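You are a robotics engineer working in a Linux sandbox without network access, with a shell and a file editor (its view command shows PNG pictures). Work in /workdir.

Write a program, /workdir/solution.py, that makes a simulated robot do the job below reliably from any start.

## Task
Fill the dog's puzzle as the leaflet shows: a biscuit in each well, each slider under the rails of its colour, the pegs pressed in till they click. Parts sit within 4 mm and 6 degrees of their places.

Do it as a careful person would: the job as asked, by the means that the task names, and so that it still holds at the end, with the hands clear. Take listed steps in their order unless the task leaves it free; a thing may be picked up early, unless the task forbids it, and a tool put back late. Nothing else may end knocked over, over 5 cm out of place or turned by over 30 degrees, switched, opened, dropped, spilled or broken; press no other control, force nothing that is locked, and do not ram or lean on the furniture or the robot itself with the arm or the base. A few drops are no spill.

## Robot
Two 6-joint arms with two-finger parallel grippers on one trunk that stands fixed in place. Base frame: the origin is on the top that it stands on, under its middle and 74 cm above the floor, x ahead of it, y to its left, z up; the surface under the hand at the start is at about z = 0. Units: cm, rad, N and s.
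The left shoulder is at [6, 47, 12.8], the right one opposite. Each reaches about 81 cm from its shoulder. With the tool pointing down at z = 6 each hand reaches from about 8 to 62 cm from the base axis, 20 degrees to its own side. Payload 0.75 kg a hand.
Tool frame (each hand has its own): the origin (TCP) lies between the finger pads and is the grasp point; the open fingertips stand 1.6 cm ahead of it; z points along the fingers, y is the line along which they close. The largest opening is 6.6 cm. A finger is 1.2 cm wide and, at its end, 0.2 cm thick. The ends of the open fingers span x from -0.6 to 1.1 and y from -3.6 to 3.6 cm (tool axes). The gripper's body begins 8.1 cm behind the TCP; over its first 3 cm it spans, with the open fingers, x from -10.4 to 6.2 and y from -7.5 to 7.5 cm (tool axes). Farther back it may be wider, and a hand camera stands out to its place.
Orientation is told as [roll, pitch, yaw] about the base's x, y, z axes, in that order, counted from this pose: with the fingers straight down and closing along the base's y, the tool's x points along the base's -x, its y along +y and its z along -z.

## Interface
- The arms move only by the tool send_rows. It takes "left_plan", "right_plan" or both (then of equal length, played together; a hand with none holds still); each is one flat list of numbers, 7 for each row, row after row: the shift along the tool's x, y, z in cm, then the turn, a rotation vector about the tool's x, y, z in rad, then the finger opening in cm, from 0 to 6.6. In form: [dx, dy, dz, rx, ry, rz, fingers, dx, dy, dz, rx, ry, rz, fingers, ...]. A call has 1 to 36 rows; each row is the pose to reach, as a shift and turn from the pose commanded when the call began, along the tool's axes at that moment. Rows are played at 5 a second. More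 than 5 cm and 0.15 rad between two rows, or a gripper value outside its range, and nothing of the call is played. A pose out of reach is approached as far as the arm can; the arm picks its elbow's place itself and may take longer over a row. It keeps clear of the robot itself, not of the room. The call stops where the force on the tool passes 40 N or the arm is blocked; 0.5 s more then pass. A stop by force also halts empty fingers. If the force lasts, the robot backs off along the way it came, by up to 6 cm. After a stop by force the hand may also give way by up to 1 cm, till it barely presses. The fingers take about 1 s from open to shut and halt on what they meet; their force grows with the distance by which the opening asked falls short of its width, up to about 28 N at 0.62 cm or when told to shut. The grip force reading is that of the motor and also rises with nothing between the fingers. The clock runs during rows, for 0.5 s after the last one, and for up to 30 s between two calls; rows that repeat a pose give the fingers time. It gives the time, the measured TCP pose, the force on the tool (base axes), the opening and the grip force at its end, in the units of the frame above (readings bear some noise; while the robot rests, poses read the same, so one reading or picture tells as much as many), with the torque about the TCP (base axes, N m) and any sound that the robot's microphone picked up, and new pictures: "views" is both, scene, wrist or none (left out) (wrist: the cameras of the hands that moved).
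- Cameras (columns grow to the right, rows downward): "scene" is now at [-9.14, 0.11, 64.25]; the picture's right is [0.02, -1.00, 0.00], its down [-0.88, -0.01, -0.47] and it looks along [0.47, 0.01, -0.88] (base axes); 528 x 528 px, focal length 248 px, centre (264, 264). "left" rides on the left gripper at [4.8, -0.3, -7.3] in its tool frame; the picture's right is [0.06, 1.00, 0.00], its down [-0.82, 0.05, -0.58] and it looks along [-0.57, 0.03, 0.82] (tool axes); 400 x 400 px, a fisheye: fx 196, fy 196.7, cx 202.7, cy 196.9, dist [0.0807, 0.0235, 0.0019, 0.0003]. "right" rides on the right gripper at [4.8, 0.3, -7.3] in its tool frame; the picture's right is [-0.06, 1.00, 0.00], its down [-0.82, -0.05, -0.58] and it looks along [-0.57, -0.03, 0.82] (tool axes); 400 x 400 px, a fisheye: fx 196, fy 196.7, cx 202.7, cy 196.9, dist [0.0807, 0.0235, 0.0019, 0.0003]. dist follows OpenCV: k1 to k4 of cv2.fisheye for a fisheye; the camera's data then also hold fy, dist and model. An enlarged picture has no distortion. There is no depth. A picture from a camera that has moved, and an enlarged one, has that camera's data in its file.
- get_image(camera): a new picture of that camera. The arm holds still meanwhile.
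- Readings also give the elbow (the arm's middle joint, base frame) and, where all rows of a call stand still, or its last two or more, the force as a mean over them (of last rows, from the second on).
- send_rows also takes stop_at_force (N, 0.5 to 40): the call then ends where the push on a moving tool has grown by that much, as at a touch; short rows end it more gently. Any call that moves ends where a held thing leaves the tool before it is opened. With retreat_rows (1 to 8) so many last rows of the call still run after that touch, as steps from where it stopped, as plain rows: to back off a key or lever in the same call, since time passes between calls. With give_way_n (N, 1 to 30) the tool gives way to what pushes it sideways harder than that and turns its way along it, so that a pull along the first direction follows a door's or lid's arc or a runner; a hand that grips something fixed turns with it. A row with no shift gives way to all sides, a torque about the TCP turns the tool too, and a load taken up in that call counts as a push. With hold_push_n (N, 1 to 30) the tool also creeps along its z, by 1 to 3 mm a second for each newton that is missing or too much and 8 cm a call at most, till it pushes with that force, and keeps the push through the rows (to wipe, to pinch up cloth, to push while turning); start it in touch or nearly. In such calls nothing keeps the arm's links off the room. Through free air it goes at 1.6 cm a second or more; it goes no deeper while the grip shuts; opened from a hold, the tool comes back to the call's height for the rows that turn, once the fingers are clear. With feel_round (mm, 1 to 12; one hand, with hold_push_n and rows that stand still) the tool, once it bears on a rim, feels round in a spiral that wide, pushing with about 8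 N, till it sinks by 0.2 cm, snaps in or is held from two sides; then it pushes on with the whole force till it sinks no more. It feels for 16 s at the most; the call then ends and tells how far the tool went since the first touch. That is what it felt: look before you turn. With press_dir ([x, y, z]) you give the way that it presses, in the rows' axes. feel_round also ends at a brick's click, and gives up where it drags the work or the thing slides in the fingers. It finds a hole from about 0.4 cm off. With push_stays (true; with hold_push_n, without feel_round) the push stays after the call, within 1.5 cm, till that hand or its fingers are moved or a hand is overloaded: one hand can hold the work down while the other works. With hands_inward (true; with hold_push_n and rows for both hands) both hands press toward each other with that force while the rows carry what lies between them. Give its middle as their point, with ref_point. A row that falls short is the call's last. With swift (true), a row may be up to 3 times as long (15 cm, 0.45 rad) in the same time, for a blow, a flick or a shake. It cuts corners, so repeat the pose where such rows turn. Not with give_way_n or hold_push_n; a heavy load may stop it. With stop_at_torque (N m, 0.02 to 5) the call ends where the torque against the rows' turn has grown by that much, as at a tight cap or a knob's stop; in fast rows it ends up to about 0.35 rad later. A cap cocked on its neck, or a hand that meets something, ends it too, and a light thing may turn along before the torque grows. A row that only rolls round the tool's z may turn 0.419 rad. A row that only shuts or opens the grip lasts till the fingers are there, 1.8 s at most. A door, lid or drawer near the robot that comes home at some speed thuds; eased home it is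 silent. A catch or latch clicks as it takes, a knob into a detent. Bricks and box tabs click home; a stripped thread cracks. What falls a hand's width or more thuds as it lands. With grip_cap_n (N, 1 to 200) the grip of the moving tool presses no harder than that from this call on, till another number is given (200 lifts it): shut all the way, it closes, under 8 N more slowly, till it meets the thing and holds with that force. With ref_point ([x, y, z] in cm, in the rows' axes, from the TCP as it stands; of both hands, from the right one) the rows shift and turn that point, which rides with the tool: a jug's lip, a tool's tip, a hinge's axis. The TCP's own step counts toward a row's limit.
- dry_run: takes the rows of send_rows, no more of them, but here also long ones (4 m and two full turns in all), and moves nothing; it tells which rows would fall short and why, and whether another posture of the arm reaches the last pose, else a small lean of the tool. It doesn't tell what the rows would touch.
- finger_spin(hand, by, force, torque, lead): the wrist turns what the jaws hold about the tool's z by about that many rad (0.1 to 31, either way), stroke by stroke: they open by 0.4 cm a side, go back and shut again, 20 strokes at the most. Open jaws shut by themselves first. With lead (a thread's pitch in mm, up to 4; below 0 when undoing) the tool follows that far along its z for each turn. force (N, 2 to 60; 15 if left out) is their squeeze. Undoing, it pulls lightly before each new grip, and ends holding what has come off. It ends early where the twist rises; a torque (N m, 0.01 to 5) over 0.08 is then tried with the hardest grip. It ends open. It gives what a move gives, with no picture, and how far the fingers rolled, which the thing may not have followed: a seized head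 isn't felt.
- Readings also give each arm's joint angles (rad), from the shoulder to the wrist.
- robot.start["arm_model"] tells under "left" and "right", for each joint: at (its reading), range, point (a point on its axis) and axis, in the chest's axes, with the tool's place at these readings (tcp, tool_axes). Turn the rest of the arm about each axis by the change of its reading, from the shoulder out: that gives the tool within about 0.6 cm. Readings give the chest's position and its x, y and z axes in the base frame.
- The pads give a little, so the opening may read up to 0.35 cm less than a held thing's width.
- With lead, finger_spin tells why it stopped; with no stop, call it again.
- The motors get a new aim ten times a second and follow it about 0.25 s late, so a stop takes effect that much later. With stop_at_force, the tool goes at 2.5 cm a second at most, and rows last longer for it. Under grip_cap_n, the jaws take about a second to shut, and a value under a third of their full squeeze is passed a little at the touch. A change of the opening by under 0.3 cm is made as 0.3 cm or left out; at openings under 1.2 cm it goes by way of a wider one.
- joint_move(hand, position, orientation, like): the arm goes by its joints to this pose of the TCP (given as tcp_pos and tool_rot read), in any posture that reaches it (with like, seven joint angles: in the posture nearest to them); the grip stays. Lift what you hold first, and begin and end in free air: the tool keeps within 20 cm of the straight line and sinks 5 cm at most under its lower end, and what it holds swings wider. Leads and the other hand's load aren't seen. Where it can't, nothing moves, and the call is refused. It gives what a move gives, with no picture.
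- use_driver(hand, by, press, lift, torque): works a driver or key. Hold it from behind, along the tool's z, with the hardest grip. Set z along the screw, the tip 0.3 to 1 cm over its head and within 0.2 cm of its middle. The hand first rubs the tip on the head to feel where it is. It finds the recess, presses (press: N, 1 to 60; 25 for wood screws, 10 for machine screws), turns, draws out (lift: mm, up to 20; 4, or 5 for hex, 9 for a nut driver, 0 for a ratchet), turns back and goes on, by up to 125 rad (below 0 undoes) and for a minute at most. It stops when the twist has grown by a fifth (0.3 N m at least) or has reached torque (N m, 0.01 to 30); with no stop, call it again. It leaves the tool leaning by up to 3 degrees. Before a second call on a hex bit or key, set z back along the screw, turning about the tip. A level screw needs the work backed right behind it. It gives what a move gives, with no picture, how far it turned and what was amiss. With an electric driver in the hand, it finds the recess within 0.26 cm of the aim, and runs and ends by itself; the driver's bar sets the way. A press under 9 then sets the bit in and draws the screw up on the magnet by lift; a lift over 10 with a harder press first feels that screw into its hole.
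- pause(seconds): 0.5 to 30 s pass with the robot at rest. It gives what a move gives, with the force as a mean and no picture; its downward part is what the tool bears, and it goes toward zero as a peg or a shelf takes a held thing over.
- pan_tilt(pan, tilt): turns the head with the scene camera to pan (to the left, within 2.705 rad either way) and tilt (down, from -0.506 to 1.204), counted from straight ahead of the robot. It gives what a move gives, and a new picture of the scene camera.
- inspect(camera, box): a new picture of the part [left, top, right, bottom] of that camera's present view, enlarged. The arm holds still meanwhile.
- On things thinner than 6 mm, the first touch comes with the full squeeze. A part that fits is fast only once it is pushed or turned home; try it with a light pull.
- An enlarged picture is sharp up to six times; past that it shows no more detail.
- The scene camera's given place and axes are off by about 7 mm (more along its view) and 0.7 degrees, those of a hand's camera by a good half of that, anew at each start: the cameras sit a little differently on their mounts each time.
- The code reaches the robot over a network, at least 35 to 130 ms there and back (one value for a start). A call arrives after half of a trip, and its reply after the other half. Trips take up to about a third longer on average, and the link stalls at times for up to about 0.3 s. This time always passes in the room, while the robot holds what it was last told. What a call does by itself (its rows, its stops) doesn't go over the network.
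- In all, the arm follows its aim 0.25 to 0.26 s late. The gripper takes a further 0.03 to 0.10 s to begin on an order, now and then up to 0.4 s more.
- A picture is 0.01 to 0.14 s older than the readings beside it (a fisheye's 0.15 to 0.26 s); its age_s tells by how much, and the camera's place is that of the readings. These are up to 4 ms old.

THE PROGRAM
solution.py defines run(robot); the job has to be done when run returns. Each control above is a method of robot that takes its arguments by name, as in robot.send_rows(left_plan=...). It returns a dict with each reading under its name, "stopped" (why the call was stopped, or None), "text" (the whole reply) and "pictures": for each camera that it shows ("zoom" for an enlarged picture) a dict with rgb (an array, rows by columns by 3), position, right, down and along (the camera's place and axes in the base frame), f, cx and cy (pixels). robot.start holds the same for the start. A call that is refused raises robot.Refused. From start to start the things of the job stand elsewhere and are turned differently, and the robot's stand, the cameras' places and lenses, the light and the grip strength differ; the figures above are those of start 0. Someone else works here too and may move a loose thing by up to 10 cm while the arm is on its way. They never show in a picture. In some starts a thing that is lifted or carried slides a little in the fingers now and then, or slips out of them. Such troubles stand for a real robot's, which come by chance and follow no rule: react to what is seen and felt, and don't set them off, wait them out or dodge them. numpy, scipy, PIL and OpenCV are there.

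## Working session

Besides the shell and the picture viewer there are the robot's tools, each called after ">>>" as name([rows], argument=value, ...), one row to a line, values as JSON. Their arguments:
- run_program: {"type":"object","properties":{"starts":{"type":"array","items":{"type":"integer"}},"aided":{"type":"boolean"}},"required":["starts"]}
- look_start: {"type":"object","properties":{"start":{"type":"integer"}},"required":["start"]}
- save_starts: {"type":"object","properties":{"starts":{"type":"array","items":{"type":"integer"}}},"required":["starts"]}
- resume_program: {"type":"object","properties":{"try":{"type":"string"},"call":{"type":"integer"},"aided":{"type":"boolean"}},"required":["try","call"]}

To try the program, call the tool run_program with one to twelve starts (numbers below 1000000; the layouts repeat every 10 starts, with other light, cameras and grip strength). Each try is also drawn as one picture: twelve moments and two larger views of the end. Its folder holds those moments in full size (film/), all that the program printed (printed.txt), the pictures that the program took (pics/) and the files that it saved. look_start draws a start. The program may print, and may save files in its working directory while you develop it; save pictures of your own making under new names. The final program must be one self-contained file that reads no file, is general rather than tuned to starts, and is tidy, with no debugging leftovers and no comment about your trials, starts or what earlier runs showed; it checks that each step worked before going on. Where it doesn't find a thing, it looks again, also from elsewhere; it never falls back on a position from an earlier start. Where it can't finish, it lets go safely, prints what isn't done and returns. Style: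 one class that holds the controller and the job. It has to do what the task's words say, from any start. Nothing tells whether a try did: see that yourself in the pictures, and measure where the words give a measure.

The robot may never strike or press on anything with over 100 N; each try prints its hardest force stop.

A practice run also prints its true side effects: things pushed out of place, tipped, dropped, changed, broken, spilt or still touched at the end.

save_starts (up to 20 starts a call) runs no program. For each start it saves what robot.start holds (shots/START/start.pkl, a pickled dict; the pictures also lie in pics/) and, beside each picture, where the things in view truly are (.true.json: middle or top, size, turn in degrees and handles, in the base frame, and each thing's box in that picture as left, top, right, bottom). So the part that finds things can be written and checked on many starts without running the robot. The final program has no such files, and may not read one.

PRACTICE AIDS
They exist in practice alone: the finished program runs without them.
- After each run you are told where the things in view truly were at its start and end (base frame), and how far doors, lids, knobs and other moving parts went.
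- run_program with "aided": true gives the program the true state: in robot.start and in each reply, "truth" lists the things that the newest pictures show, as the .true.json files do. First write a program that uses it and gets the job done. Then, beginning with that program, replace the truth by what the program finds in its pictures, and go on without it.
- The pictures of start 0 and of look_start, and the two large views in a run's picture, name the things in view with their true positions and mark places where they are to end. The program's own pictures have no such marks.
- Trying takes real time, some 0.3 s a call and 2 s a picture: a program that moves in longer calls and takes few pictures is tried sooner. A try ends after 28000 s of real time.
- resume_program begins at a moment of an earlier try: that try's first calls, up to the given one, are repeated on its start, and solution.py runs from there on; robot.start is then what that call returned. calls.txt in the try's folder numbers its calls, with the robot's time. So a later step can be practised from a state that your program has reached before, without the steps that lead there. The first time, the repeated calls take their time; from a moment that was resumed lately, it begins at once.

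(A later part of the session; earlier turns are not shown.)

```bash
cd /workdir; cat dev/p4_arm.py; sed -n 1,380p dev/p5_job.py
```

```text
# ---------------------------------------------------------------- kinematics

JOINTS = [0, 1, 3, 4, 5, 6]
FINGERS_DOWN = turn(y=np.pi)


def hand_pose(place, yaw, tilt=0.0):
    """A tool pose with the fingers down, leaning away from the hand's camera by the tilt."""
    return flat(*place, yaw) @ turn(y=-tilt) @ FINGERS_DOWN


def chain_of(start, side):
    model = start["arm_model"][side]
    chest = np.array(start["chest position"])
    tool = shift(*(chest + model["tcp"]))
    tool[:3, :3] = Rotation.from_matrix(np.array(model["tool_axes"]).T).as_matrix()
    return SimpleNamespace(angles=np.array(model["at"])[JOINTS], limits=np.array(model["range"])[JOINTS], tool=tool,
                           points=np.array(model["point"])[JOINTS] + chest, axes=unit(np.array(model["axis"])[JOINTS]))


def forward(chain, angles):
    """The tool's pose at these joint angles, and how it shifts and turns with each of them."""
    link = np.eye(4)
    points, axes = np.zeros((2, 6, 3))
    for k, (point, axis, change) in enumerate(zip(chain.points, chain.axes, angles - chain.angles)):
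        points[k], axes[k] = apply(link, point), link[:3, :3] @ axis
        link = link @ shift(*point) @ turn(*(axis * change)) @ shift(*-point)
    pose = link @ chain.tool
    return pose, np.c_[np.cross(axes, pose[:3, 3] - points), axes].T


def elbow_at(chain, angles):
    swing, lean = (turn(*(chain.axes[k] * (angles - chain.angles)[k])) for k in (0, 1))
    return chain.points[1] + apply(swing @ lean, chain.points[2] - chain.points[1])


def inverse(chain, pose, angles):
    """The joint angles, near the given ones, that bring the tool to the pose; None if there are none."""
    for _ in range(40):
        here, jacobian = forward(chain, angles)
        step = np.linalg.lstsq(jacobian, gap(pose, here), rcond=None)[0]
        angles = angles + step * min(1.0, 0.3 / max(np.abs(step).max(), 1e-9))
        if np.abs(step).max() < 1e-4:
            return angles
    return None


def between(start, end, longest, widest):
    """Evenly spaced poses after start up to end, no farther apart than the given shift and turn."""
    change = gap(end, start)
    count = max(1, int(np.ceil(max(norm(change[:3]) / longest, norm(change[3:]) / widest))))
    return [nudged(start, change * k / count) for k in range(1, count + 1)]


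def error_terms(chain, angles):
    """How the usual flaws of an arm (joint zeros, sag, its stand) each move the tool off its reading."""
    pose, jacobian = forward(chain, angles)
    sag = jacobian[:, 1:5] * jacobian[2, 1:5] / 50
    stand = np.r_[np.cross(np.eye(3), pose[:3, 3] - chain.points[0]).T, np.eye(3)]
    return np.c_[0.035 * jacobian, 0.02 * sag, np.eye(6, 3), 0.012 * stand]


def lag_scale(chain, angles):
    """The joints' friction here against its usual value; the shoulder's grows with the arm's reach."""
    reach = abs(forward(chain, angles)[1][2, 1])
    return np.array([1, (reach + 10) / 45, 1, 1, 1, 1])


# ---------------------------------------------------------------- the controller and the job

STIFFNESS = np.array([200.0, 340.0, 280.0, 30.0, 105.0, 25.0])  # N m per rad
FRICTION_LAGS = np.array([[-3, -33, -11, -3, -4, -4], [3, -4, 0, 3, 3, 4]]) / 1000  # turning back, turning on
FINGERTIPS = (0.35, 0, 1.6)
CLEAR_HEIGHT = 7.2
ELBOW_RADIUS = 4.7
NEAREST_WALL = 54.5  # the left arm's foot reaches this far
ROUNDS = 20
GRIPS = {  # the height on the part, its place between the fingers, its width, the fingers' play, their force
    "biscuit": dict(height=0.62, pad=FINGERTIPS, width=1.16, plays=(1.0, 0.45), force=6),
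    "slider": dict(height=1.9, pad=(0.3, 0, 0.9), width=2.2, plays=(2.0, 1.0), force=200),
    "peg": dict(height=4.3, pad=(0.3, 0, 1.0), width=2.7, plays=(1.9, 1.0), force=200),
}


class PuzzleFiller:
    """Finds the puzzle and its parts, and puts them together with both arms.

    A step that goes wrong raises RuntimeError; the job then frees the hands, looks anew and tries again.
    """

    def __init__(self, robot):
        self.robot = robot
        self.arms = [
            SimpleNamespace(side=side, sign=sign, chain=chain_of(robot.start, side), opening=6.6, squeeze=200, load=None,
                            lags=FRICTION_LAGS.copy(), flaws=np.zeros(16), doubt=np.eye(16), rest=np.zeros(6),
                            seen_at=np.zeros(3), mount=None, gains=None, calibrated=False)
            for side, sign in (("left", 1), ("right", -1))]
        self.scene = robot.start["pictures"]["scene"]
        self.scene_camera = camera_pose(self.scene)
        self.board = self.view = None
        self.wall, self.stops = NEAREST_WALL, 0
        self.bays = [SimpleNamespace(x=side * CHANNEL_X, end=end, paint=None) for side, end in BAYS]
        self.parts, self.trays, self.sockets, self.misses = [], [], [], []
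        self.note(robot.start)
        for arm in self.arms:
            arm.aim = arm.read

    # ------------------------------------------------------------ moving

    def note(self, reply):
        """Takes over the readings of a reply."""
        self.reply = reply
        for arm in self.arms:
            arm.read = shift(*reply[arm.side + "_tcp_pos"])
            arm.read[:3, :3] = Rotation.from_euler("xyz", reply[arm.side + "_tool_rot"]).as_matrix() @ FINGERS_DOWN[:3, :3]
            arm.joints = reply[arm.side + "_joint angles"]
            angles = np.array(arm.joints)[JOINTS]
            exact = inverse(arm.chain, arm.read, angles)
            arm.angles = angles if exact is None else exact
            arm.width = reply[arm.side + "_opening"]

    def error(self, arm, angles):
        """How far the tool truly lies from its reading at these angles, as the hand's camera has shown."""
        away = norm(forward(arm.chain, angles)[0][:3, 3] - arm.seen_at)
        return error_terms(arm.chain, angles) @ arm.flaws + arm.rest * np.exp(-(away / 15) ** 2)

    def learn_error(self, arm, tool):
        """Updates the arm's flaws from a true pose of the tool (a Kalman step)."""
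        terms, seen = error_terms(arm.chain, arm.angles), gap(tool, arm.read)
        noise = np.diag([0.12] * 3 + [0.008] * 3) ** 2
        gain = arm.doubt @ terms.T @ inv(terms @ arm.doubt @ terms.T + noise)
        arm.flaws = arm.flaws + gain @ (seen - terms @ arm.flaws)
        arm.doubt = arm.doubt - gain @ terms @ arm.doubt + 0.0004 * np.eye(len(arm.flaws))
        arm.rest, arm.seen_at = seen - terms @ arm.flaws, arm.read[:3, 3]

    def tool(self, arm):
        return nudged(arm.read, self.error(arm, arm.angles))

    def angles_for(self, arm, pose, near=None):
        """The joint readings at which the tool truly has this pose, if it is in reach and clear of the wall."""
        angles = np.array([-arm.sign * self.outward(arm, pose[:3, 3]), 0.2, 1.7, 0, 1.2, 0]) if near is None else near
        for _ in range(2):
            angles = inverse(arm.chain, nudged(pose, -self.error(arm, angles)), angles)
            if angles is None:
                break
        else:
            inside = (angles > arm.chain.limits[:, 0] + 0.05) & (angles < arm.chain.limits[:, 1] - 0.05)
            if inside.all() and angles[2] > 0.35 and elbow_at(arm.chain, angles)[1] + ELBOW_RADIUS < self.wall:
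                return angles
        raise RuntimeError(f"the {arm.side} arm can't reach {pose[:3, 3].round(1)}")

    def at_ease(self, arm, pose):
        """Whether the arm takes a pose with a well bent elbow, and with room to spare at the wall and the joints' ends."""
        try:
            angles = self.angles_for(arm, pose)
        except RuntimeError:
            return False
        spare = np.abs(arm.chain.limits - angles[:, None]).min()
        leftmost = max(elbow_at(arm.chain, angles)[1] + ELBOW_RADIUS, apply(pose, HAND_BODY.corners)[:, 1].max())
        return angles[2] > 0.85 and spare > 0.15 and leftmost < self.wall - 1

    def send(self, arm, poses, **options):
        """Plays one call's commanded poses, and notices if the load is gone from the fingers."""
        plan = np.ravel([[*gap(inv(arm.aim) @ pose, np.eye(4)), arm.opening] for pose in poses]).tolist()
        self.note(self.robot.send_rows(**{arm.side + "_plan": plan}, grip_cap_n=arm.squeeze, **options))
        arm.aim = arm.read if self.reply["stopped"] else poses[-1]
        if arm.load and arm.width < 0.5 * min(arm.load.width, 2):
            part, arm.load = arm.load, None
            self.parts = [other for other in self.parts if other is not part]
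            raise RuntimeError(f"the {part.kind} slipped out of the fingers")

    def play(self, arm, aims, hold=1):
        """Sends the arm through these commanded poses."""
        path = []
        for start, end in zip([arm.aim, *aims], aims):
            path += between(start, end, 4.0, 0.14)
        path += [path[-1]] * hold
        for first in range(0, len(path), 36):
            self.send(arm, path[first:first + 36])
            if self.reply["stopped"]:
                self.stops += 1
                raise RuntimeError(f"the {arm.side} arm was stopped ({self.reply['stopped']})")

    def lag(self, arm):
        aimed = inverse(arm.chain, arm.aim, arm.angles)
        return np.zeros(6) if aimed is None else (aimed - arm.angles) / lag_scale(arm.chain, arm.angles)

    def drive(self, arm, path, touching=False):
        """Follows a path of joint angles, leading each joint by what its friction takes in that direction."""
        aims, angles, lag, way = [], arm.angles, np.clip(self.lag(arm), *arm.lags), np.zeros(6)
        for ahead in path:
            way = np.where(np.abs(ahead - angles) > 0.0007, np.sign(ahead - angles), way)
            lag = np.where(way == 0, lag, np.where(way > 0, arm.lags[1], arm.lags[0]))
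            aims.append(forward(arm.chain, ahead + lag * lag_scale(arm.chain, ahead))[0])
            angles = ahead
        self.play(arm, aims)
        if not touching:
            lag = self.lag(arm)
            for row, moved in enumerate((way < 0, way > 0)):
                arm.lags[row, moved] += 0.6 * np.clip(lag - arm.lags[row], -0.02, 0.02)[moved]
            arm.lags = np.sort(np.clip(arm.lags, FRICTION_LAGS - 0.022, FRICTION_LAGS + 0.022), axis=0)

    def move(self, arm, *goals, stride=2.5, touching=False):
        """Takes the tool along straight lines through these true poses."""
        path, angles = [], arm.angles
        for start, end in zip([self.tool(arm), *goals], goals):
            for pose in between(start, end, stride, 0.12):
                angles = self.angles_for(arm, pose, angles)
                path.append(angles)
        self.drive(arm, path, touching)

    def settle(self, arm, goal, tolerance):
        """Trims the pose till the fingertips, or what they hold, are this near the goal sideways."""
        point = arm.load.pose[:3, 3] if arm.load else FINGERTIPS
        for attempt in range(7):
            tool = self.tool(arm)
            miss = gap(goal @ shift(*point), tool @ shift(*point))
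            if attempt == 6 or (norm(miss[:2]) < tolerance and abs(miss[2]) < 0.2 and norm(miss[3:]) < 0.02):
                return miss
            jacobian = forward(arm.chain, arm.angles)[1]
            jacobian[:3] += np.cross(jacobian[3:].T, tool[:3, :3] @ point).T
            weights = 1 / np.array([0.02, 0.02, 0.08, 0.008, 0.008, 0.005])
            reluctance = np.diag(1 / np.array([0.006, 0.003, 0.006, 0.015, 0.015, 0.03]))
            if norm(miss[:3]) > 0.4:
                reluctance /= 10
            rows, wanted = np.r_[jacobian * weights[:, None], reluctance], np.r_[miss * weights, np.zeros(6)]
            self.drive(arm, [arm.angles + np.linalg.lstsq(rows, wanted, rcond=None)[0]])

    def press(self, arm, force):
        """Pushes straight down with about this force."""
        torques = forward(arm.chain, arm.angles)[1][2] * -force / 100
        ease = arm.lags.mean(0) * [1, 0, 1, 1, 1, 1]
        self.play(arm, between(arm.aim, forward(arm.chain, arm.angles + ease + torques / STIFFNESS)[0], 0.4, 0.1), hold=2)

    def lowest(self, arm, tool):
        """The height of the lowest point of the hand and its load, with the tool in this pose."""
        heights = [apply(tool, FINGERTIPS)[2], foot_of([HAND_BODY], tool)]
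        return min(heights + [foot_of(arm.load.shape, tool @ arm.load.pose)] if arm.load else heights)

    def raised(self, arm, tool):
        return shift(z=max(0.0, CLEAR_HEIGHT - self.lowest(arm, tool))) @ tool

    def travel(self, arm, goal):
        """Rises over everything on the table, swings across by the joints, and goes down to the goal."""
        start = self.angles_for(arm, self.raised(arm, self.tool(arm)), arm.angles)
        end = self.angles_for(arm, self.raised(arm, goal))
        swing = np.linspace(start, end, 2 + int(np.abs((end - start) * [1.6, 1.6, 1.6, 1, 1, 1]).max() / 0.1))
        poses = [nudged(forward(arm.chain, angles)[0], self.error(arm, angles)) for angles in swing]
        self.move(arm, *(self.raised(arm, pose) for pose in poses), goal, stride=3.5)

    def grip(self, arm, opening, squeeze=None):
        arm.opening, arm.squeeze = opening, squeeze or arm.squeeze
        self.play(arm, [arm.aim], hold=2)

    def outward(self, arm, place):
        """The direction from the shoulder to a place: the yaw in which the hand is at ease there."""
        return azimuth(place[:2] - arm.chain.points[0, :2])

    def tilt_for(self, arm, place, yaw, height=9):
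        """The least lean of the hand with which it is at ease at this height over a place."""
        tilts = np.radians([0, 5, 10, 15, 20, 25, 30, -10, -20, -30])
        return next((tilt for tilt in tilts if self.at_ease(arm, hand_pose((*place[:2], height), yaw, tilt))), 0.6)

    def over(self, arm, place, height):
        """An easy pose of the tool at this height over a place."""
        yaw = self.outward(arm, place)
        return hand_pose((*place[:2], height), yaw, self.tilt_for(arm, place, yaw, height))

    def park(self, arm):
        """Takes the arm out of the scene camera's view, to a commanded pose that is known exactly."""
        home = hand_pose((30, 40 * arm.sign, 24), -0.28 * arm.sign)
        if norm(gap(arm.aim, home)) < 1e-6:
            return
        self.travel(arm, nudged(home, self.error(arm, self.angles_for(arm, home))))
        turns = Rotation.from_matrix((home @ FINGERS_DOWN)[:3, :3]).as_euler("xyz")
        self.note(self.robot.joint_move(hand=arm.side, position=home[:3, 3].tolist(), orientation=turns.tolist(), like=arm.joints))
        arm.aim = home

    # ------------------------------------------------------------ what is known of the table

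    def on_board(self, place):
        return (np.abs(apply(inv(self.board.pose), (*place[:2], 0))[:2]) < HALF_BOARD).all()

    def level_at(self, place):
        """The height of the top at a place: the puzzle, a tray or the table."""
        if self.on_board(place):
            return CHANNEL_FLOOR
        spot = tuple(map(float, place[:2]))
        return TRAY_TOP if any(cv2.pointPolygonTest(tray, spot, False) > 0 for tray in self.trays) else 0.0

    def room_for(self, item, but):
        """How far a thing would be from all that stands on the table, but for one part."""
        others = [other for other in self.parts + self.sockets
                  if other is not but and norm(other.pose[:3, 3] - item.pose[:3, 3]) < 20]
        return min(room_between(item, other) for other in [self.bare_board(), *others])

    def bare_board(self):
        return thing([body for body in self.board.shape if body.paint != BLACK], self.board.pose)

    def seat(self, bay, y, z, sign=1):
        """The pose of a part in a bay, this far from the middle and at this height, for the hand of this sign."""
        return self.board.pose @ flat(bay.x, bay.end * y, z, -sign * np.pi / 2)

    def misfit(self, part, bay):
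        """How far a part lies from its place in a bay: along the channel, across it, upward, and in yaw."""
        pose = inv(self.seat(bay, *PLACES[part.kind])) @ part.pose
        return np.r_[pose[:3, 3], 0.0 if part.kind == "peg" else wrap(yaw_of(pose), np.pi)]

    def is_home(self, part, bay):
        misfit = self.misfit(part, bay)
        deep = misfit[2] < (0.3 if part.kind == "peg" and not part.clicked else 0.5)
        return norm(misfit[:2]) < 0.33 and deep and abs(misfit[3]) < 0.08 and part.pose[2, 2] > 0.98

    def open_bays(self, kind):
        return [bay for bay in self.bays if not any(part.bay is bay and part.kind == kind for part in self.parts)]

    def bay_for(self, part):
        """The open bay in which a part lies already, else the first one that takes it."""
        bays = [bay for bay in self.open_bays(part.kind) if part.kind != "slider" or part.paint == bay.paint]
        return next((bay for bay in bays if norm(self.misfit(part, bay)[:2]) < 1.5), bays[0])

    # ------------------------------------------------------------ searching pictures

    def overview(self, ahead):
        """A band across the table, this far ahead, pieced together from three enlarged scene pictures."""
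        rows, columns = self.scene["rgb"].shape[:2]
        side = columns // 3
        middle = project(self.scene, apply(inv(self.scene_camera), (ahead, 0, 0)))[1]
        top = int(np.clip(middle - side / 2, 0, rows - side))
        tiles = [self.robot.inspect(camera="scene", box=[k * side, top, (k + 1) * side, top + side])["pictures"]["zoom"]
                 for k in range(3)]
        picture = dict(tiles[0], rgb=np.hstack([tile["rgb"] for tile in tiles]))
        return develop(picture, table_gains(picture))

    def find_board(self, picture):
        """Finds the puzzle and its rails' colours, if it can; its known size also corrects the camera's pose."""
        camera, maps = self.scene_camera, picture["maps"]
        slack = [(2, 2, 0, 0, 0, 0.1)]
        if self.board:
            seated = [thing(part.shape, inv(camera) @ part.pose) for part in self.parts if part.bay]
            found = fit(picture, camera, [0] * 6, [self.board], slack, seated, (4, 2.5))
            if found.share[0] > 0.4:
                self.board.pose = found.poses[0]
                return True
        like = maps[[WOOD, *COLOURS]].sum(0)
        wood = peaks(like, 181, 0.2)
        if not len(wood):
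            return False
        pose = best_match(picture, camera, like, wood[0], board_shape([]), yaws(turn(z=-np.pi / 2), np.pi, 60), 0)[1]
        paints = []
        for bay in self.bays:
            rails = [[(bay.x + x, bay.end * y, RAIL_TOP) for x in (-2.5, 2.5) for y in np.linspace(1.5, 5.5, 9)]]
            pixels = project(picture, apply(inv(camera) @ pose, rails))
            paints.append(max(COLOURS, key=lambda paint: sample(maps[paint], pixels).sum()))
        board = thing(board_shape(paints), pose)
        found = fit(picture, camera, [0] * 6 if self.board else [0.7, 0.7, 1, 0.012, 0.012, 0.012], [board], slack)
        if len(set(paints)) < 4 or found.share[0] < 0.35:
            return False
        self.scene_camera, self.board = found.camera, thing(board.shape, found.poses[0])
        for bay, paint in zip(self.bays, paints):
            bay.paint = paint
        return True

    def find_wall(self, picture):
        """How far, at the least, the table reaches to the left, where a wall runs along it."""
        xs, ys = np.meshgrid(np.arange(22, 32), np.arange(NEAREST_WALL, 70, 0.25))
        pixels = project(picture, apply(inv(self.scene_camera), np.stack([xs, ys + 1.5, 0 * xs], -1)))
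        table = sample(picture["maps"][[TABLE, BAKE, WOOD]].sum(0), pixels) * in_frame(picture, pixels)
        return ys[np.argmin(table.mean(1) > 0.4), 0]

    def likeness(self, picture, camera, paint):
        """The map of a paint, with the rails and the seated parts that bear it greyed out."""
        like = picture["maps"][paint].copy()
        for item in [self.board, *(part for part in self.parts if part.bay)]:
            for body in (body for body in item.shape if body.paint == paint):
                pixels = project(picture, apply(inv(camera) @ item.pose, body.corners))
                cv2.fillConvexPoly(like, cv2.convexHull(np.int32(pixels * 16)), 0.3, shift=4)
        return like

    def on_table(self, picture, camera, place):
        """Whether a place lies within reach on the table, and not on the leaflet or the floor behind it."""
        if self.level_at(place) > 0:
            return True
        side = int(12 * picture["f"] / camera[2, 3])
        pixel = tuple(map(float, project(picture, apply(inv(camera), place))))
        shares = [cv2.getRectSubPix(layer, (side, side), pixel).mean() for layer in picture["maps"]]
        bare = shares[TABLE] + shares[BAKE] + shares[TRAY] + shares[WOOD]
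        return -6 < place[0] < 52 and abs(place[1]) < 52 and bare > 0.35 and shares[WHITE] < 0.35

    def find_parts(self, picture, camera, paint):
        """Adds the likeliest parts of one paint in a picture, as many as aren't known yet."""
        kind, shape, like = KINDS[paint], SHAPES[paint], self.likeness(picture, camera, paint)
        missing = (1 if kind == "slider" else len(self.bays)) - sum(part.paint == paint for part in self.parts)
        width = int((2.7 if kind == "slider" else 1.65) * picture["f"] / camera[2, 3]) | 1
        matches = []
        for pixel in peaks(like, width, 0.2)[:120 if missing else 0]:
            if (camera[:3, :3] @ rays_of(picture, pixel))[2] > -0.45:
                continue
            place = ground_point(picture, camera, pixel, 2.0)
            if self.on_table(picture, camera, place):
                score, pose = best_match(picture, camera, like, pixel, shape, sum(ATTITUDES[kind], []), self.level_at(place))
                matches.append((score * 0.75 ** sum(norm((place - miss)[:2]) < 2.5 for miss in self.misses), pose))
        for score, pose in sorted(matches, key=lambda match: -match[0]):
            part = thing(shape, pose, kind=kind, paint=paint, bay=None, clicked=False, sure=False, score=score)
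            alike = [other for other in self.parts if other.paint == paint]
            if missing and score > 0.3 and all(norm((centre_of(part) - centre_of(other))[:2]) > 1.9 for other in alike):
                part.pose = fit(picture, camera, [0] * 6, [part], [(0.4, 0.4, 0, 0, 0, 0.15)], reaches=(4, 2.5)).poses[0]
                self.parts.append(part)
                missing -= 1

    def shows(self, picture, camera, part):
        """Whether a seated part shows in its place: by its outline or, a biscuit deep in its well, by its colour."""
        if part.kind == "biscuit":
            pixel = tuple(map(float, project(picture, apply(inv(camera), centre_of(part) + (0, 0, 0.6)))))
            part.sure = cv2.getRectSubPix(picture["maps"][BAKE], (21, 21), pixel).mean() > 0.06
            return part.sure
        blinds = self.blinds(camera, [other for other in self.parts if other.bay and other is not part])
        found = fit(picture, camera, [0] * 6, [part], [(0.3, 0.3, 0, 0, 0, 0.03)], blinds, (6, 3, 2.5))
        return found.share[0] > 0.4 and norm(gap(found.poses[0], part.pose)) < 0.35

    def survey(self):
        """Parks the arms, finds the puzzle and the loose parts anew, and checks the seated parts."""
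        for arm in self.arms:
            self.park(arm)
        for ahead in (23, 33, 13):
            picture = self.overview(ahead)
            if self.find_board(picture):
                break
        else:
            raise RuntimeError("the puzzle isn't to be seen")
        camera, self.wall = self.scene_camera, self.find_wall(picture)
        self.trays = [np.float32([ground_point(picture, camera, pixel, TRAY_TOP)[:2] for pixel in patch[:, 0]])
                      for patch in patches(picture["maps"][TRAY], 12000)]
        seated = [part for part in self.parts if part.bay]
        for part in seated:
            part.pose = self.seat(part.bay, *PLACES[part.kind])
        self.parts = [part for part in seated if part.sure or self.shows(picture, camera, part)]
        for paint in KINDS:
            self.find_parts(picture, camera, paint)
        self.sockets = self.sockets or [thing(SOCKET, part.pose) for part in self.parts if part.kind == "peg"]

    def search(self, kind):
        """Looks for a missing part with the hands' cameras, from several places over the table."""
        self.misses = []
        for arm in self.arms:
            self.ready(arm)
```

```bash
cd /workdir; sed -n 381,760p dev/p5_job.py; cat dev/devrun.py dev/build.sh
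```

```text
            for x, y in ((12, 12), (14, 30), (32, 32), (34, 8)):
                self.travel(arm, self.over(arm, np.array([x, y * arm.sign]), 17))
                self.look(arm)
                for paint in (paint for paint in KINDS if KINDS[paint] == kind):
                    self.find_parts(self.view.picture, self.view.camera, paint)
                if self.loose(kind):
                    return
        raise LookupError(f"no loose {kind} is to be seen")

    def loose(self, kind):
        return [part for part in self.parts if part.kind == kind and not part.bay]

    # ------------------------------------------------------------ measuring with the hands' cameras

    def photo(self, arm):
        return self.robot.get_image(camera=arm.side)["pictures"][arm.side]

    def find_mount(self, arm):
        """Measures where the camera sits on the hand, from the outline of the open fingers."""
        self.grip(arm, 6.6)
        for x, y in ((30, 40), (8, 22), (36, 14)):
            self.travel(arm, self.over(arm, np.array([x, y * arm.sign]), 20))
            picture = self.photo(arm)
            arm.gains = table_gains(picture)
            tool = inv(camera_pose(picture)) @ arm.read
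            found = fit(develop(picture, arm.gains), np.eye(4), [0] * 6, [thing(finger_shape(6.6), tool)],
                        [[0.4] * 3 + [0.007] * 3], [thing(palm_shape(6.6), tool)], (20, 12, 6, 3, 3))
            if found.share[0] > 0.6:
                return inv(found.poses[0])
        raise RuntimeError(f"the {arm.side} camera doesn't show the fingers")

    def ready(self, arm):
        """Parks the other arm; learns this one's camera and flaws from two views of the puzzle, if they are unknown."""
        for other in self.arms:
            if other is not arm:
                self.park(other)
        if not arm.calibrated:
            arm.mount = self.find_mount(arm)
            arm.flaws, arm.doubt, arm.rest = np.zeros(16), np.eye(16), np.zeros(6)
            for y, z, tilt in ((14, 16, 0.1), (6, 10, 0.3)):
                place = apply(self.board.pose, (0, y * arm.sign, z))
                self.travel(arm, hand_pose(place, self.heading(arm), tilt))
                if not self.look(arm):
                    raise RuntimeError(f"the {arm.side} camera doesn't show the puzzle")
            arm.calibrated = True

    def look(self, arm, target=None):
        """Measures the tool's true pose from the things in view, then the poses of its load and of the target.

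        Returns whether the puzzle shows where it should.
        """
        picture = develop(self.photo(arm), arm.gains)
        to_tool, camera = inv(arm.mount), self.tool(arm) @ arm.mount
        parts = [part for part in self.parts if part is not arm.load and part is not target
                 and norm(part.pose[:3, 3] - camera[:3, 3]) < 26]
        riders = [thing(finger_shape(arm.width - 0.1) + palm_shape(arm.width - 0.1), to_tool)]
        if arm.load:
            self.view = SimpleNamespace(picture=picture, camera=arm.mount, blinds=riders + self.blinds(camera, parts))
            self.measure(arm.load, [arm.load.pose], (0.4, 0.15, 0.4, 0.15, 0.2, 0.15))
            riders.append(thing(arm.load.shape, to_tool @ arm.load.pose))
        terms = error_terms(arm.chain, arm.angles)
        slack = np.sqrt(np.diag(terms @ arm.doubt @ terms.T)) + ([0.2] * 3 + [0.008] * 3)
        if slack[3:].max() > 0.03:
            camera = aim(picture, camera, [self.board, *parts], riders, 0.15)
        screens = riders + ([thing(target.shape, inv(camera) @ target.pose)] if target else [])
        slacks = [(0.05, 0.05, 0.02, 0, 0, 0.005)] + [(0.15, 0.15, 0.05, 0, 0, 0.02)] * len(parts)
        found = fit(picture, camera, slack, [self.board, *parts], slacks, screens, (12, 6, 3, 2.5))
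        self.last_look = picture, found, [self.board, *parts], riders
        agreed = found.share @ found.expected > 0.45 * found.expected.sum() > 10
        if agreed:
            self.learn_error(arm, found.camera @ to_tool)
            for item, pose, share in zip([self.board, *parts], found.poses, found.share):
                item.pose = pose if share > 0.4 else item.pose
        camera = self.tool(arm) @ arm.mount
        self.view = SimpleNamespace(picture=picture, camera=camera, blinds=riders + self.blinds(camera, parts))
        if target:
            self.measure(target, [target.pose], (0.6, 0.6, 0.3, 0.04, 0.04, 0.15))
        return agreed and found.share[0] > 0.45

    def check(self, arm, part):
        """Measures a part, held or not, against the puzzle."""
        if not self.look(arm, None if part is arm.load else part) or part.share < 0.4:
            raise RuntimeError(f"the {part.kind} or the puzzle isn't where it should be")

    def blinds(self, camera, parts):
        """What may hide a part, posed in the camera's axes."""
        return [thing(item.shape, inv(camera) @ item.pose) for item in (self.bare_board(), *parts)]

    def measure(self, part, guesses, slack):
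        """Fits a part to the last view from each of the guesses, and keeps the best fit if it is any good."""
        view = self.view
        fits = [fit(view.picture, view.camera, [0] * 6, [thing(part.shape, guess)], [slack], view.blinds, (12, 6, 3, 2.5))
                for guess in guesses]
        best = max(fits, key=lambda found: found.expected[0] * (found.share[0] - 0.35))
        part.share = best.share[0]
        if part.share > 0.35:
            part.pose = best.poses[0]

    def locate(self, arm, part):
        """Measures from above how a loose part lies; if not as thought, every way that it can rest is tried."""
        arm.opening, place = 6.6, centre_of(part)
        self.travel(arm, self.over(arm, place, 10))
        self.look(arm, part)
        if part.share < 0.75:
            picture, camera = self.view.picture, self.view.camera
            like = self.likeness(picture, camera, part.paint)
            pixel = project(picture, apply(inv(camera), place))
            spots = sorted(peaks(like, 31, 0.2), key=lambda spot: norm(spot - pixel))[:1]
            guesses = [best_match(picture, camera, like, spot, part.shape, attitudes, level)[1]
                       for spot in [pixel.round().astype(int), *spots] if norm(spot - pixel) < 45
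                       for attitudes in ATTITUDES[part.kind] for level in (0.4, 2.0, 3.2)]
            self.measure(part, [part.pose, *guesses], (0.6, 0.6, 0.6, 0.2, 0.2, 0.2))
        if part.share < 0.5:
            self.misses.append(place)
            raise RuntimeError(f"the {part.kind} isn't where it was seen")

    # ------------------------------------------------------------ handling parts

    def heading(self, arm):
        """The yaw in which this hand works along the puzzle's channels."""
        return yaw_of(self.board.pose) - arm.sign * np.pi / 2

    def plan_grasp(self, arm, part, tilt):
        """The grip that takes a part as it lies and keeps clear of its neighbours; hold is the tool in its frame."""
        grip = SimpleNamespace(**GRIPS[part.kind])
        easy, tilts = self.outward(arm, part.pose[:3, 3]), np.arange(tilt, 0.7, 0.1)
        headings = azimuth(part.pose[:3, 0]) + np.array([0, np.pi])
        if is_toppled(part) and part.kind != "biscuit":
            headings, tilts = [azimuth(part.pose[:3, 2])], (-0.35, -0.25, -0.45)
            if part.kind == "slider":
                grip.height, grip.width = 0.3, 5.96 if abs(part.pose[2, 0]) < abs(part.pose[2, 1]) else 4.58
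        elif part.kind == "peg":
            headings = easy + np.array([0, 0.8, -0.8, 1.57])
        point = apply(part.pose, (0, 0, grip.height))
        if self.on_board(point):
            point[2] = max(point[2], WELL_FLOOR + 0.85)
        options = []
        for yaw, lean, roll, play in product(headings, tilts, (0, 0.17, -0.17, 0.35, -0.35), grip.plays):
            bother = 0.3 * abs(wrap(yaw - easy)) + 2 * abs(lean - tilts[0]) + 7 * abs(roll) + 0.2 * (play < grip.plays[0])
            options.append((bother, hand_pose(point, yaw, lean) @ turn(x=roll) @ shift(*-np.array(grip.pad)), play))
        least = np.inf
        for bother, tool, play in sorted(options, key=lambda option: option[0]):
            opening = min(grip.width + play, 6.6)
            if bother < least and self.at_ease(arm, tool) and self.at_ease(arm, shift(z=6) @ tool):
                room = self.room_for(thing(finger_shape(opening) + [HAND_BODY], tool), part)
                cost = bother + 8 * max(0.0, 0.25 - room)
                if cost < least:
                    least, grip.hold, grip.opening = cost, inv(part.pose) @ tool, opening
        if least == np.inf:
            raise RuntimeError(f"the {arm.side} arm can't take the {part.kind} as it lies")
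        return grip

    def pick(self, arm, part, tilt):
        """Shuts the fingers on a part, with the hand leaning by about this tilt."""
        grip = self.plan_grasp(arm, part, tilt)
        arm.opening = grip.opening
        self.travel(arm, shift(z=2) @ part.pose @ grip.hold)
        self.look(arm, part)
        if part.share < 0.35:
            raise RuntimeError(f"the {part.kind} isn't where it was")
        grasp = part.pose @ grip.hold
        self.settle(arm, shift(z=1.7) @ grasp, 0.18)
        self.move(arm, grasp, stride=0.8)
        self.settle(arm, grasp, 0.15)
        self.take(arm, part, grip)

    def take(self, arm, part, grip):
        """Shuts the fingers on a part between them, which squares and centres it."""
        self.grip(arm, 0.0, grip.force)
        if not -0.5 < arm.width - grip.width < 0.3:
            raise RuntimeError(f"the fingers didn't get the {part.kind}")
        pose = inv(self.tool(arm)) @ part.pose
        spin = azimuth(pose[1, :2]) - np.pi / 2
        pose = pose @ turn(z=spin if part.kind == "peg" else np.pi * round(spin / np.pi))
        across = pose[:3, np.abs(pose[1, :3]).argmax()]
        point = apply(pose, (0, 0, grip.height))
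        squared = shift(point[0], 0, point[2]) @ turn(*np.cross(across * np.sign(across[1]), (0, 1, 0))) @ shift(*-point)
        arm.load, part.pose, part.width = part, squared @ pose, grip.width

    def lift(self, arm):
        self.move(arm, shift(z=1.6) @ self.tool(arm), stride=0.5, touching=True)

    def load_pose(self, arm):
        return self.tool(arm) @ arm.load.pose

    def holding(self, arm, bay, y, z):
        """The tool's pose that has its load in a bay, this far from the middle and at this height."""
        return self.seat(bay, y, z, arm.sign) @ inv(arm.load.pose)

    def release(self, arm):
        part = arm.load
        part.pose, arm.load = self.load_pose(arm), None
        self.grip(arm, min(part.width + GRIPS[part.kind]["plays"][1], 6.6))

    def let_go(self, arm):
        """Opens the fingers a little and draws them back."""
        self.release(arm)
        self.move(arm, self.tool(arm) @ shift(z=-4.5), stride=0.8)

    def put_down(self, arm):
        """Sets the load on a free spot of the table, upright or so nearly that it falls upright."""
        part = arm.load
        tool = self.raised(arm, self.tool(arm))
        self.travel(arm, self.over(arm, tool[:3, 3], tool[2, 3] + 3))
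        self.look(arm)
        up = part.pose[:3, 2]
        lean = np.clip(np.arctan2(-up[0], -up[2]), -0.4, 1.2 if part.kind == "peg" else 0.85)
        attitude = hand_pose((0, 0, 0), -0.3 * arm.sign, lean)
        if abs(up[1]) > 0.7:
            attitude = turn(y=-0.75) @ hand_pose((0, 0, 0), -arm.sign * np.pi / 2)
        attitude = shift(z=-foot_of(part.shape, attitude @ part.pose)) @ attitude
        goals = [shift(x, y * arm.sign) @ attitude for x in (8, 4, 0) for y in (22, 17, 27) if not self.level_at((x + 5, y * arm.sign))]
        goal = max(goals, key=lambda goal: min(3.0 if self.at_ease(arm, shift(z=8) @ goal) else -9,
                                               self.room_for(thing(part.shape, goal @ part.pose), part),
                                               self.room_for(thing([HAND_BODY], goal), part)))
        self.travel(arm, shift(z=2) @ goal)
        self.look(arm)
        self.settle(arm, shift(z=1) @ goal, 0.5)
        self.move(arm, shift(z=-0.2) @ goal, stride=0.4, touching=True)
        self.let_go(arm)

    def line_up(self, arm, bay, y, z):
        """Carries the load to this height over its place, and corrects till the camera shows it there."""
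        self.travel(arm, self.raised(arm, self.holding(arm, bay, y, z)))
        for _ in range(5):
            self.check(arm, arm.load)
            goal = self.holding(arm, bay, y, z)
            miss = gap(goal @ arm.load.pose, self.load_pose(arm))
            near = norm(miss[:2]) < 0.25 and abs(miss[2]) < 0.4 and norm(miss[3:]) < 0.06
            if not near:
                self.move(arm, goal, stride=0.8)
            self.settle(arm, goal, 0.08 if near else 0.15)
            if near:
                return

    def insert(self, arm, bay, y, rim):
        """Lowers the load into the opening in a rim of this height, feeling round if it bears on that rim."""
        for _ in range(3):
            self.line_up(arm, bay, y, rim + 0.6)
            self.move(arm, self.holding(arm, bay, y, rim - 0.7), stride=0.3, touching=True)
            if self.load_pose(arm)[2, 3] > rim - 0.35:
                self.send(arm, [arm.aim] * 3, hold_push_n=8, feel_round=4, press_dir=(-arm.aim[2, :3]).tolist())
            if self.load_pose(arm)[2, 3] < rim - 0.35:
                return
            self.lift(arm)
        raise RuntimeError(f"the {arm.load.kind} doesn't go in")

    # ------------------------------------------------------------ the job

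    def place_biscuit(self, arm, bay):
        self.lift(arm)
        self.line_up(arm, bay, WELL_Y, RAIL_TOP + 0.3)
        self.move(arm, self.holding(arm, bay, WELL_Y, WELL_FLOOR + 0.55), stride=0.6)

    def place_slider(self, arm, bay):
        """Lays the slider into the channel, unless it lies there already, and slides it under the rails to the stop."""
        def in_channel(pose):
            x, y, z = (inv(self.board.pose) @ pose)[:3, 3]
            return abs(x - bay.x) < 0.4 and z < CHANNEL_FLOOR + 0.4 and pose[2, 2] > 0.996 and y * bay.end > 0

        def distance():
            return bay.end * (inv(self.board.pose) @ self.load_pose(arm))[1, 3]

        part = arm.load
        if not in_channel(self.load_pose(arm)):
            self.lift(arm)
            self.insert(arm, bay, ENTRY_Y, RIDGE_TOP)
        self.press(arm, 0)
        self.release(arm)  # so that it comes to lie flat
        self.check(arm, part)
        if not in_channel(part.pose):
            raise RuntimeError("the slider doesn't lie in its channel")
        self.take(arm, part, SimpleNamespace(**{**GRIPS["slider"], "force": 10}))
        for y in (8.7, 7.0, 5.2, WELL_Y - 0.3):
            if y < distance():
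                self.move(arm, self.holding(arm, bay, y, CHANNEL_FLOOR - 0.15), stride=0.5, touching=True)
                self.check(arm, part)
                if distance() > max(y, WELL_Y) + 0.45:
                    raise RuntimeError("the slider jams")

    def place_peg(self, arm, bay):
        """Sets the peg into its hole, unless it stands there already, and presses ever harder till it clicks."""
        offset = (inv(self.seat(bay, HOLE_Y, CHANNEL_FLOOR)) @ self.load_pose(arm))[:3, 3]
        if not (norm(offset[:2]) < 0.5 and offset[2] < -0.4):
            self.lift(arm)
            self.insert(arm, bay, HOLE_Y, CHANNEL_FLOOR)
        for force in (8, 14, 19, 24, 28, 32):
            self.press(arm, force)
            arm.load.clicked = any(sound in self.reply.get("heard", "") for sound in ("snap", "click"))
            if arm.load.clicked:
                break
        self.press(arm, 0)

    def advance(self, kind):
        """Brings the nearest loose part of this kind to its place, with the arm on its side."""
        if not self.loose(kind):
            self.search(kind)
        part = min(self.loose(kind), key=lambda part: norm(centre_of(part) - self.board.pose[:3, 3]))
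        arm = self.arms[0 if apply(inv(self.board.pose), centre_of(part))[1] > 0 else 1]
        self.ready(arm)
        self.locate(arm, part)
        if is_toppled(part):
            self.pick(arm, part, 0.0)
            self.lift(arm)
            self.put_down(arm)
            self.locate(arm, part)
            if is_toppled(part):
                raise RuntimeError(f"the {kind} fell over again")
        bay = self.bay_for(part)
        part.sure = self.is_home(part, bay)
        if not part.sure:
            farthest = self.seat(bay, {"biscuit": WELL_Y, "slider": ENTRY_Y, "peg": HOLE_Y}[kind], 0)[:3, 3]
            self.pick(arm, part, self.tilt_for(arm, farthest, self.heading(arm)))
            {"biscuit": self.place_biscuit, "slider": self.place_slider, "peg": self.place_peg}[kind](arm, bay)
            self.let_go(arm)
            if kind == "biscuit":
                part.pose = self.seat(bay, *PLACES[kind])
            self.check(arm, part)
            if not self.is_home(part, bay):
                raise RuntimeError(f"the {kind} doesn't sit right")
        part.bay = bay

    def free_hands(self):
        """Lets go of any load: where it is if it rests there, else on a free spot of the table."""
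        for arm in self.arms:
            if arm.load and self.lowest(arm, self.tool(arm)) > RIDGE_TOP:
                self.put_down(arm)
            elif arm.load:
                self.let_go(arm)
            elif arm.opening == 0:
                self.grip(arm, min(arm.width + 0.5, 6.6))

    def work(self):
        """Looks the table over, and does the first of the leaflet's steps that isn't done. Tells if there was one."""
        self.free_hands()
        self.survey()
        for kind in PLACES:
            if self.open_bays(kind):
                while self.open_bays(kind):
                    self.advance(kind)
                return True
        return False

    def run(self):
        troubles = (RuntimeError, LookupError, ValueError, cv2.error, self.robot.Refused)
        searches = 0
        for _ in range(ROUNDS):
            try:
                if not self.work():
                    print("The puzzle is filled.")
                    return
            except troubles as trouble:
                print("Trouble:", trouble)
                searches += isinstance(trouble, LookupError)
                if searches == 2 or self.stops == 4:
                    break
        for kind in PLACES:
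            print(f"Not done: {len(self.open_bays(kind))} of the {kind}s.")
        try:
            self.free_hands()
            for arm in self.arms:
                self.park(arm)
        except troubles as trouble:
            print("The hands aren't clear:", trouble)


def run(robot):
    PuzzleFiller(robot).run()


import pickle, traceback, time, os, sys
np.set_printoptions(precision=2, suppress=True, linewidth=220)
LOG = open('log.txt', 'w', buffering=1)
_print = print
def say(*a): _print(*a, file=LOG)
def print(*a):
    _print(*a); say('PRINT', *a)
    e = sys.exc_info()[1]
    if e is not None and type(e) is not RuntimeError: say(traceback.format_exc())
class Spy:
    def __init__(s, robot): s.r = robot; s.start = robot.start; s.Refused = robot.Refused; s.n = 0; s.truth = robot.start.get('truth'); s.t = 0; s.calls = []; s.pics = 0
    def __getattr__(s, name):
        def call(**k):
            r = getattr(s.r, name)(**k); s.n += 1; s.t = r.get('t', s.t); s.pics += len(r.get('pictures') or {})
            if r.get('pictures') and r.get('truth'): s.truth = r['truth']
            extra = {a: b for a, b in r.items() if not a.startswith(('left', 'right', 'chest', 'head', 'stopped in')) and a not in ('t', 'text', 'pictures', 'truth', 'taken') and b}
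            if extra: say(f'  #{s.n} t={s.t} {name}', extra)
            s.calls.append((name, k, {a: b for a, b in r.items() if a not in ('pictures', 'truth')}))
            return r
        return call
class Dev(PuzzleFiller):
    k = 0
    def F(s, arm): return np.array(s.reply.get(arm.side + "_mean force", s.reply[arm.side + "_wrist_force"]))
    def rel(s, pose):
        p = inv(s.board.pose) @ pose
        return f'{p[:3,3]} yaw {np.degrees(wrap(yaw_of(p)-np.pi/2,np.pi)):.1f} lean {np.degrees(p[:2,2]).round(1)}' + ('' if p[2, 2] > .7 else f' TOPPLED {p[:3,2]}')
    def true_rel(s, part, pose):
        T = s.robot.truth or []
        bd = [t for t in T if 'dog' in t['name']]
        if bd: s.tb = flat(*bd[0]['centre'][:2], 0, wrap(np.radians(bd[0]['yaw'] + 90), np.pi))
        c = [t for t in T if part.kind in t['name'] and 'board' not in t['name']]
        if not c or not hasattr(s, 'tb'): return ''
        want = apply(inv(s.board.pose), apply(pose, middle_of(part.shape)))
        t = min(c, key=lambda t: norm(apply(inv(s.tb), t['centre']) - want)); p = apply(inv(s.tb), t['centre'])
        return f" | est-true {want-p} z {t['foot_top_z']} tyaw {np.degrees(wrap(np.radians(t['yaw'])-yaw_of(s.tb)-np.pi/2,np.pi)):.0f} tilt {t['tilt']}"
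    def photo(s, arm):
        s.raw = super().photo(arm); return s.raw
    def state(s, **more): return pickle.dumps(dict({k: v for k, v in vars(s).items() if k in 'arms board parts bays scene_camera trays sockets misses wall stops'.split()}, **more))
    def draw(s, items, camera, riders, name):
        picture = s.view.picture
        rim = outline(picture, camera, items, riding(camera, riders[:1]))
        im = cv2.resize((255 * (picture['colours'].clip(0, 255) / 255.) ** .7).astype('uint8'), None, fx=1.5, fy=1.5, interpolation=cv2.INTER_CUBIC)
        if len(rim.pixel):
            e, pl = find_edges(picture, rim, 2.5)
            for (u, v), ok in zip(rim.pixel, pl > .25): cv2.circle(im, (int(((u + .5) * 1.5 - .5) * 16), int(((v + .5) * 1.5 - .5) * 16)), 10, (0, 255, 0) if ok else (255, 0, 255), -1, cv2.LINE_AA, 4)
        cv2.imwrite(name, im[..., ::-1])
    def look(s, arm, target=None, **kw):
        before = s.tool(arm); state = s.state(arm=arm, target=target)
        out = super().look(arm, target, **kw); s.k += 1
        picture, found, near, riders = s.last_look; g = gap(s.tool(arm), before)
        msg = f'look {s.k} #{s.robot.n} {arm.side} corr {g[:3]} {np.degrees(g[3:]).round(1)} all {found.share@found.expected/max(1,found.expected.sum()):.2f}/{found.expected.sum():.0f} brd {found.share[0]:.2f}'
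        items = [s.bare_board()] + near[1:] if target and target.kind == 'biscuit' else list(near)
        if arm.load:
            w = s.tool(arm) @ arm.load.pose; p = arm.load.pose; items.append(thing(arm.load.shape, w))
            msg += f' | load {arm.load.share:.2f} w={arm.width} hand {p[:3,3]} {np.degrees(np.arctan2(-p[0,2],-p[2,2])):.1f} at {s.rel(w)}' + s.true_rel(arm.load, w)
        if target: msg += f' | {target.kind} {target.share:.2f} at {s.rel(target.pose)}' + s.true_rel(target, target.pose); items.append(target)
        say(msg); s.draw(items, s.view.camera, riders, f'look{s.k:03d}.jpg')
        with open(f'look{s.k:03d}.pkl', 'wb') as f: pickle.dump(dict(raw=s.raw, state=state, truth=s.robot.truth), f)
        return out
    def measure(s, part, guesses, *a):
        super().measure(part, guesses, *a)
        if len(guesses) > 3:
            say(f'  identify {part.kind} {part.share:.2f} at {s.rel(part.pose)}' + s.true_rel(part, part.pose)); s.draw([part], s.view.camera, s.view.blinds, f'look{s.k:03d}b.jpg')
    def overview(s, *a):
        p = super().overview(*a); s.k += 1; cv2.imwrite(f'view{s.k:03d}.jpg', p['rgb'][..., ::-1])
        with open(f'view{s.k:03d}.pkl', 'wb') as f: pickle.dump(dict(raw={a: b for a, b in p.items() if a not in ('maps', 'colours', 'glossy')}, state=s.state(), truth=s.robot.truth), f)
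        return p
    def survey(s, *a):
        super().survey(*a); say(f'survey {s.k} #{s.robot.n} board', s.board.pose[:2, 3], round(np.degrees(yaw_of(s.board.pose)), 1), 'wall', s.wall, 'seated', sum(bool(p.bay) for p in s.parts), ' | '.join(f"{p.kind[0]}{p.paint if p.paint<4 else ''} {p.score:.2f} {apply(inv(s.board.pose),p.pose[:3,3]).round(1)}{'' if p.pose[2,2]>.9 else ' lying'}" for p in s.parts if not p.bay))
    def settle(s, arm, goal, tolerance):
        n = s.robot.n; m = super().settle(arm, goal, tolerance)
        if s.robot.n > n: say(f'  settle {s.robot.n-n} left {m[:3]} {np.degrees(m[3:]).round(1)}')
        return m
    def move(s, arm, *goals, **kw):
        super().move(arm, *goals, **kw); m = gap(s.tool(arm), goals[-1])
        say(f'  move #{s.robot.n} {arm.side[0]} {"T" if kw.get("touching") else ""} to {apply(inv(s.board.pose), goals[-1][:3,3]) if s.board else ""} off {m[:3]} {np.degrees(m[3:]).round(1)} F {s.F(arm).round(0)} lag {(s.lag(arm)*1000).round(0)}' + (f' load {apply(inv(s.board.pose), s.load_pose(arm)[:3,3])} w {arm.width}' if arm.load else ''))
    def grip(s, arm, *a):
        super().grip(arm, *a); say(f'  grip {np.round(a,2)} -> {arm.width} {s.reply[arm.side+"_gripper_force"]}')
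    def press(s, arm, force, *a):
        out = super().press(arm, force, *a); say(f'  press {force} -> {s.rel(s.tool(arm) @ (arm.load.pose if arm.load else np.eye(4)))} F {s.F(arm).round(1)} w {arm.width}'); return out
    def plan_grasp(s, arm, part, tilt):
        g = super().plan_grasp(arm, part, tilt); t = part.pose @ g.hold
        say(f'== pick {part.kind} t={s.robot.t} #{s.robot.n} tilt {tilt:.2f} z-axis {t[:3,2]} y-axis {t[:3,1]} open {g.opening:.2f} room {s.room_for(thing(finger_shape(g.opening) + [HAND_BODY], t), part):.2f}'); return g
    def shows(s, picture, camera, part):
        ok = super().shows(picture, camera, part)
        if not ok: say('  NOT SHOWN', part.kind, s.rel(part.pose))
        return ok
    def put_down(s, arm): say('== put down'); super().put_down(arm)
def run(robot):
    spy = Spy(robot); t0 = time.time()
    try: Dev(spy).run()
    except Exception: say(traceback.format_exc()); _print(traceback.format_exc()[-300:])
    say('elbow max y', max(r['left_elbow'][1] for n, k, r in spy.calls if 'left_elbow' in r))
    say('end', spy.n, 'calls', spy.pics, 'pictures', spy.t, 's; real', round(time.time() - t0), 'cpu', round(time.process_time()))
    pickle.dump(spy.calls, open('calls.pkl', 'wb'))
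#!/bin/bash
cd /workdir
cat dev/p1_geom.py dev/p2_shapes.py dev/p3_vision.py dev/p4_arm.py dev/p5_job.py > solution.py
for f in "$@"; do cat dev/$f.py >> solution.py; done
python -m py_compile solution.py && wc -l solution.py
```

```bash
cd /workdir; ls runs | tail -12; cat dev/sum.sh dev/ctx.sh; grep -n "PRINT" runs/016_start3/log.txt | head -5; dev/ctx.sh runs/016_start3 "didn't get" 22 1 3 | cut -c1-260
```

```text
009_start16
009_start18
009_start19
010_start0
012_start9
013_start9
014_start9
015_start9
016_start14
016_start27
016_start3
016_start9
#!/bin/bash
# short digest of runs
for d in "$@"; do echo "### $d"; grep -E "^(PRINT|end|elbow|Traceback|[A-Za-z]*Error)|NOT SHOWN|stopped|thud|identify|== put" $d/log.txt | cut -c1-${W:-200} | uniq | head -${N:-25}; echo "snaps $(grep -c snap $d/log.txt) $(grep -m1 -o 'wall [0-9.]*' $d/log.txt)"; done
#!/bin/bash
# ctx.sh run pattern before [nth] [after]
L=runs/$1/log.txt; n=$(grep -n -E "$2" $L | sed -n "${4:-1}p" | cut -d: -f1)
sed -n "$((n-$3>0?n-$3:1)),$((n+${5:-0}))p" $L | sed -E 's/ lag \[[^]]*\]//; s/ +/ /g; s/\[ /[/g' | { if [ -z "$C" ]; then sed -E 's/corr.*\] all/all/'; else cat; fi; } | cut -c1-${W:-230}
8:PRINT Trouble: the right camera doesn't show the puzzle
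80:PRINT Trouble: the fingers didn't get the biscuit
93:PRINT Trouble: the fingers didn't get the biscuit
106:PRINT Trouble: the fingers didn't get the biscuit
119:PRINT Trouble: the fingers didn't get the biscuitgrep: runs/runs/016_start3/log.txt: No such file or directory
sed: can't read runs/runs/016_start3/log.txt: No such file or directory
```

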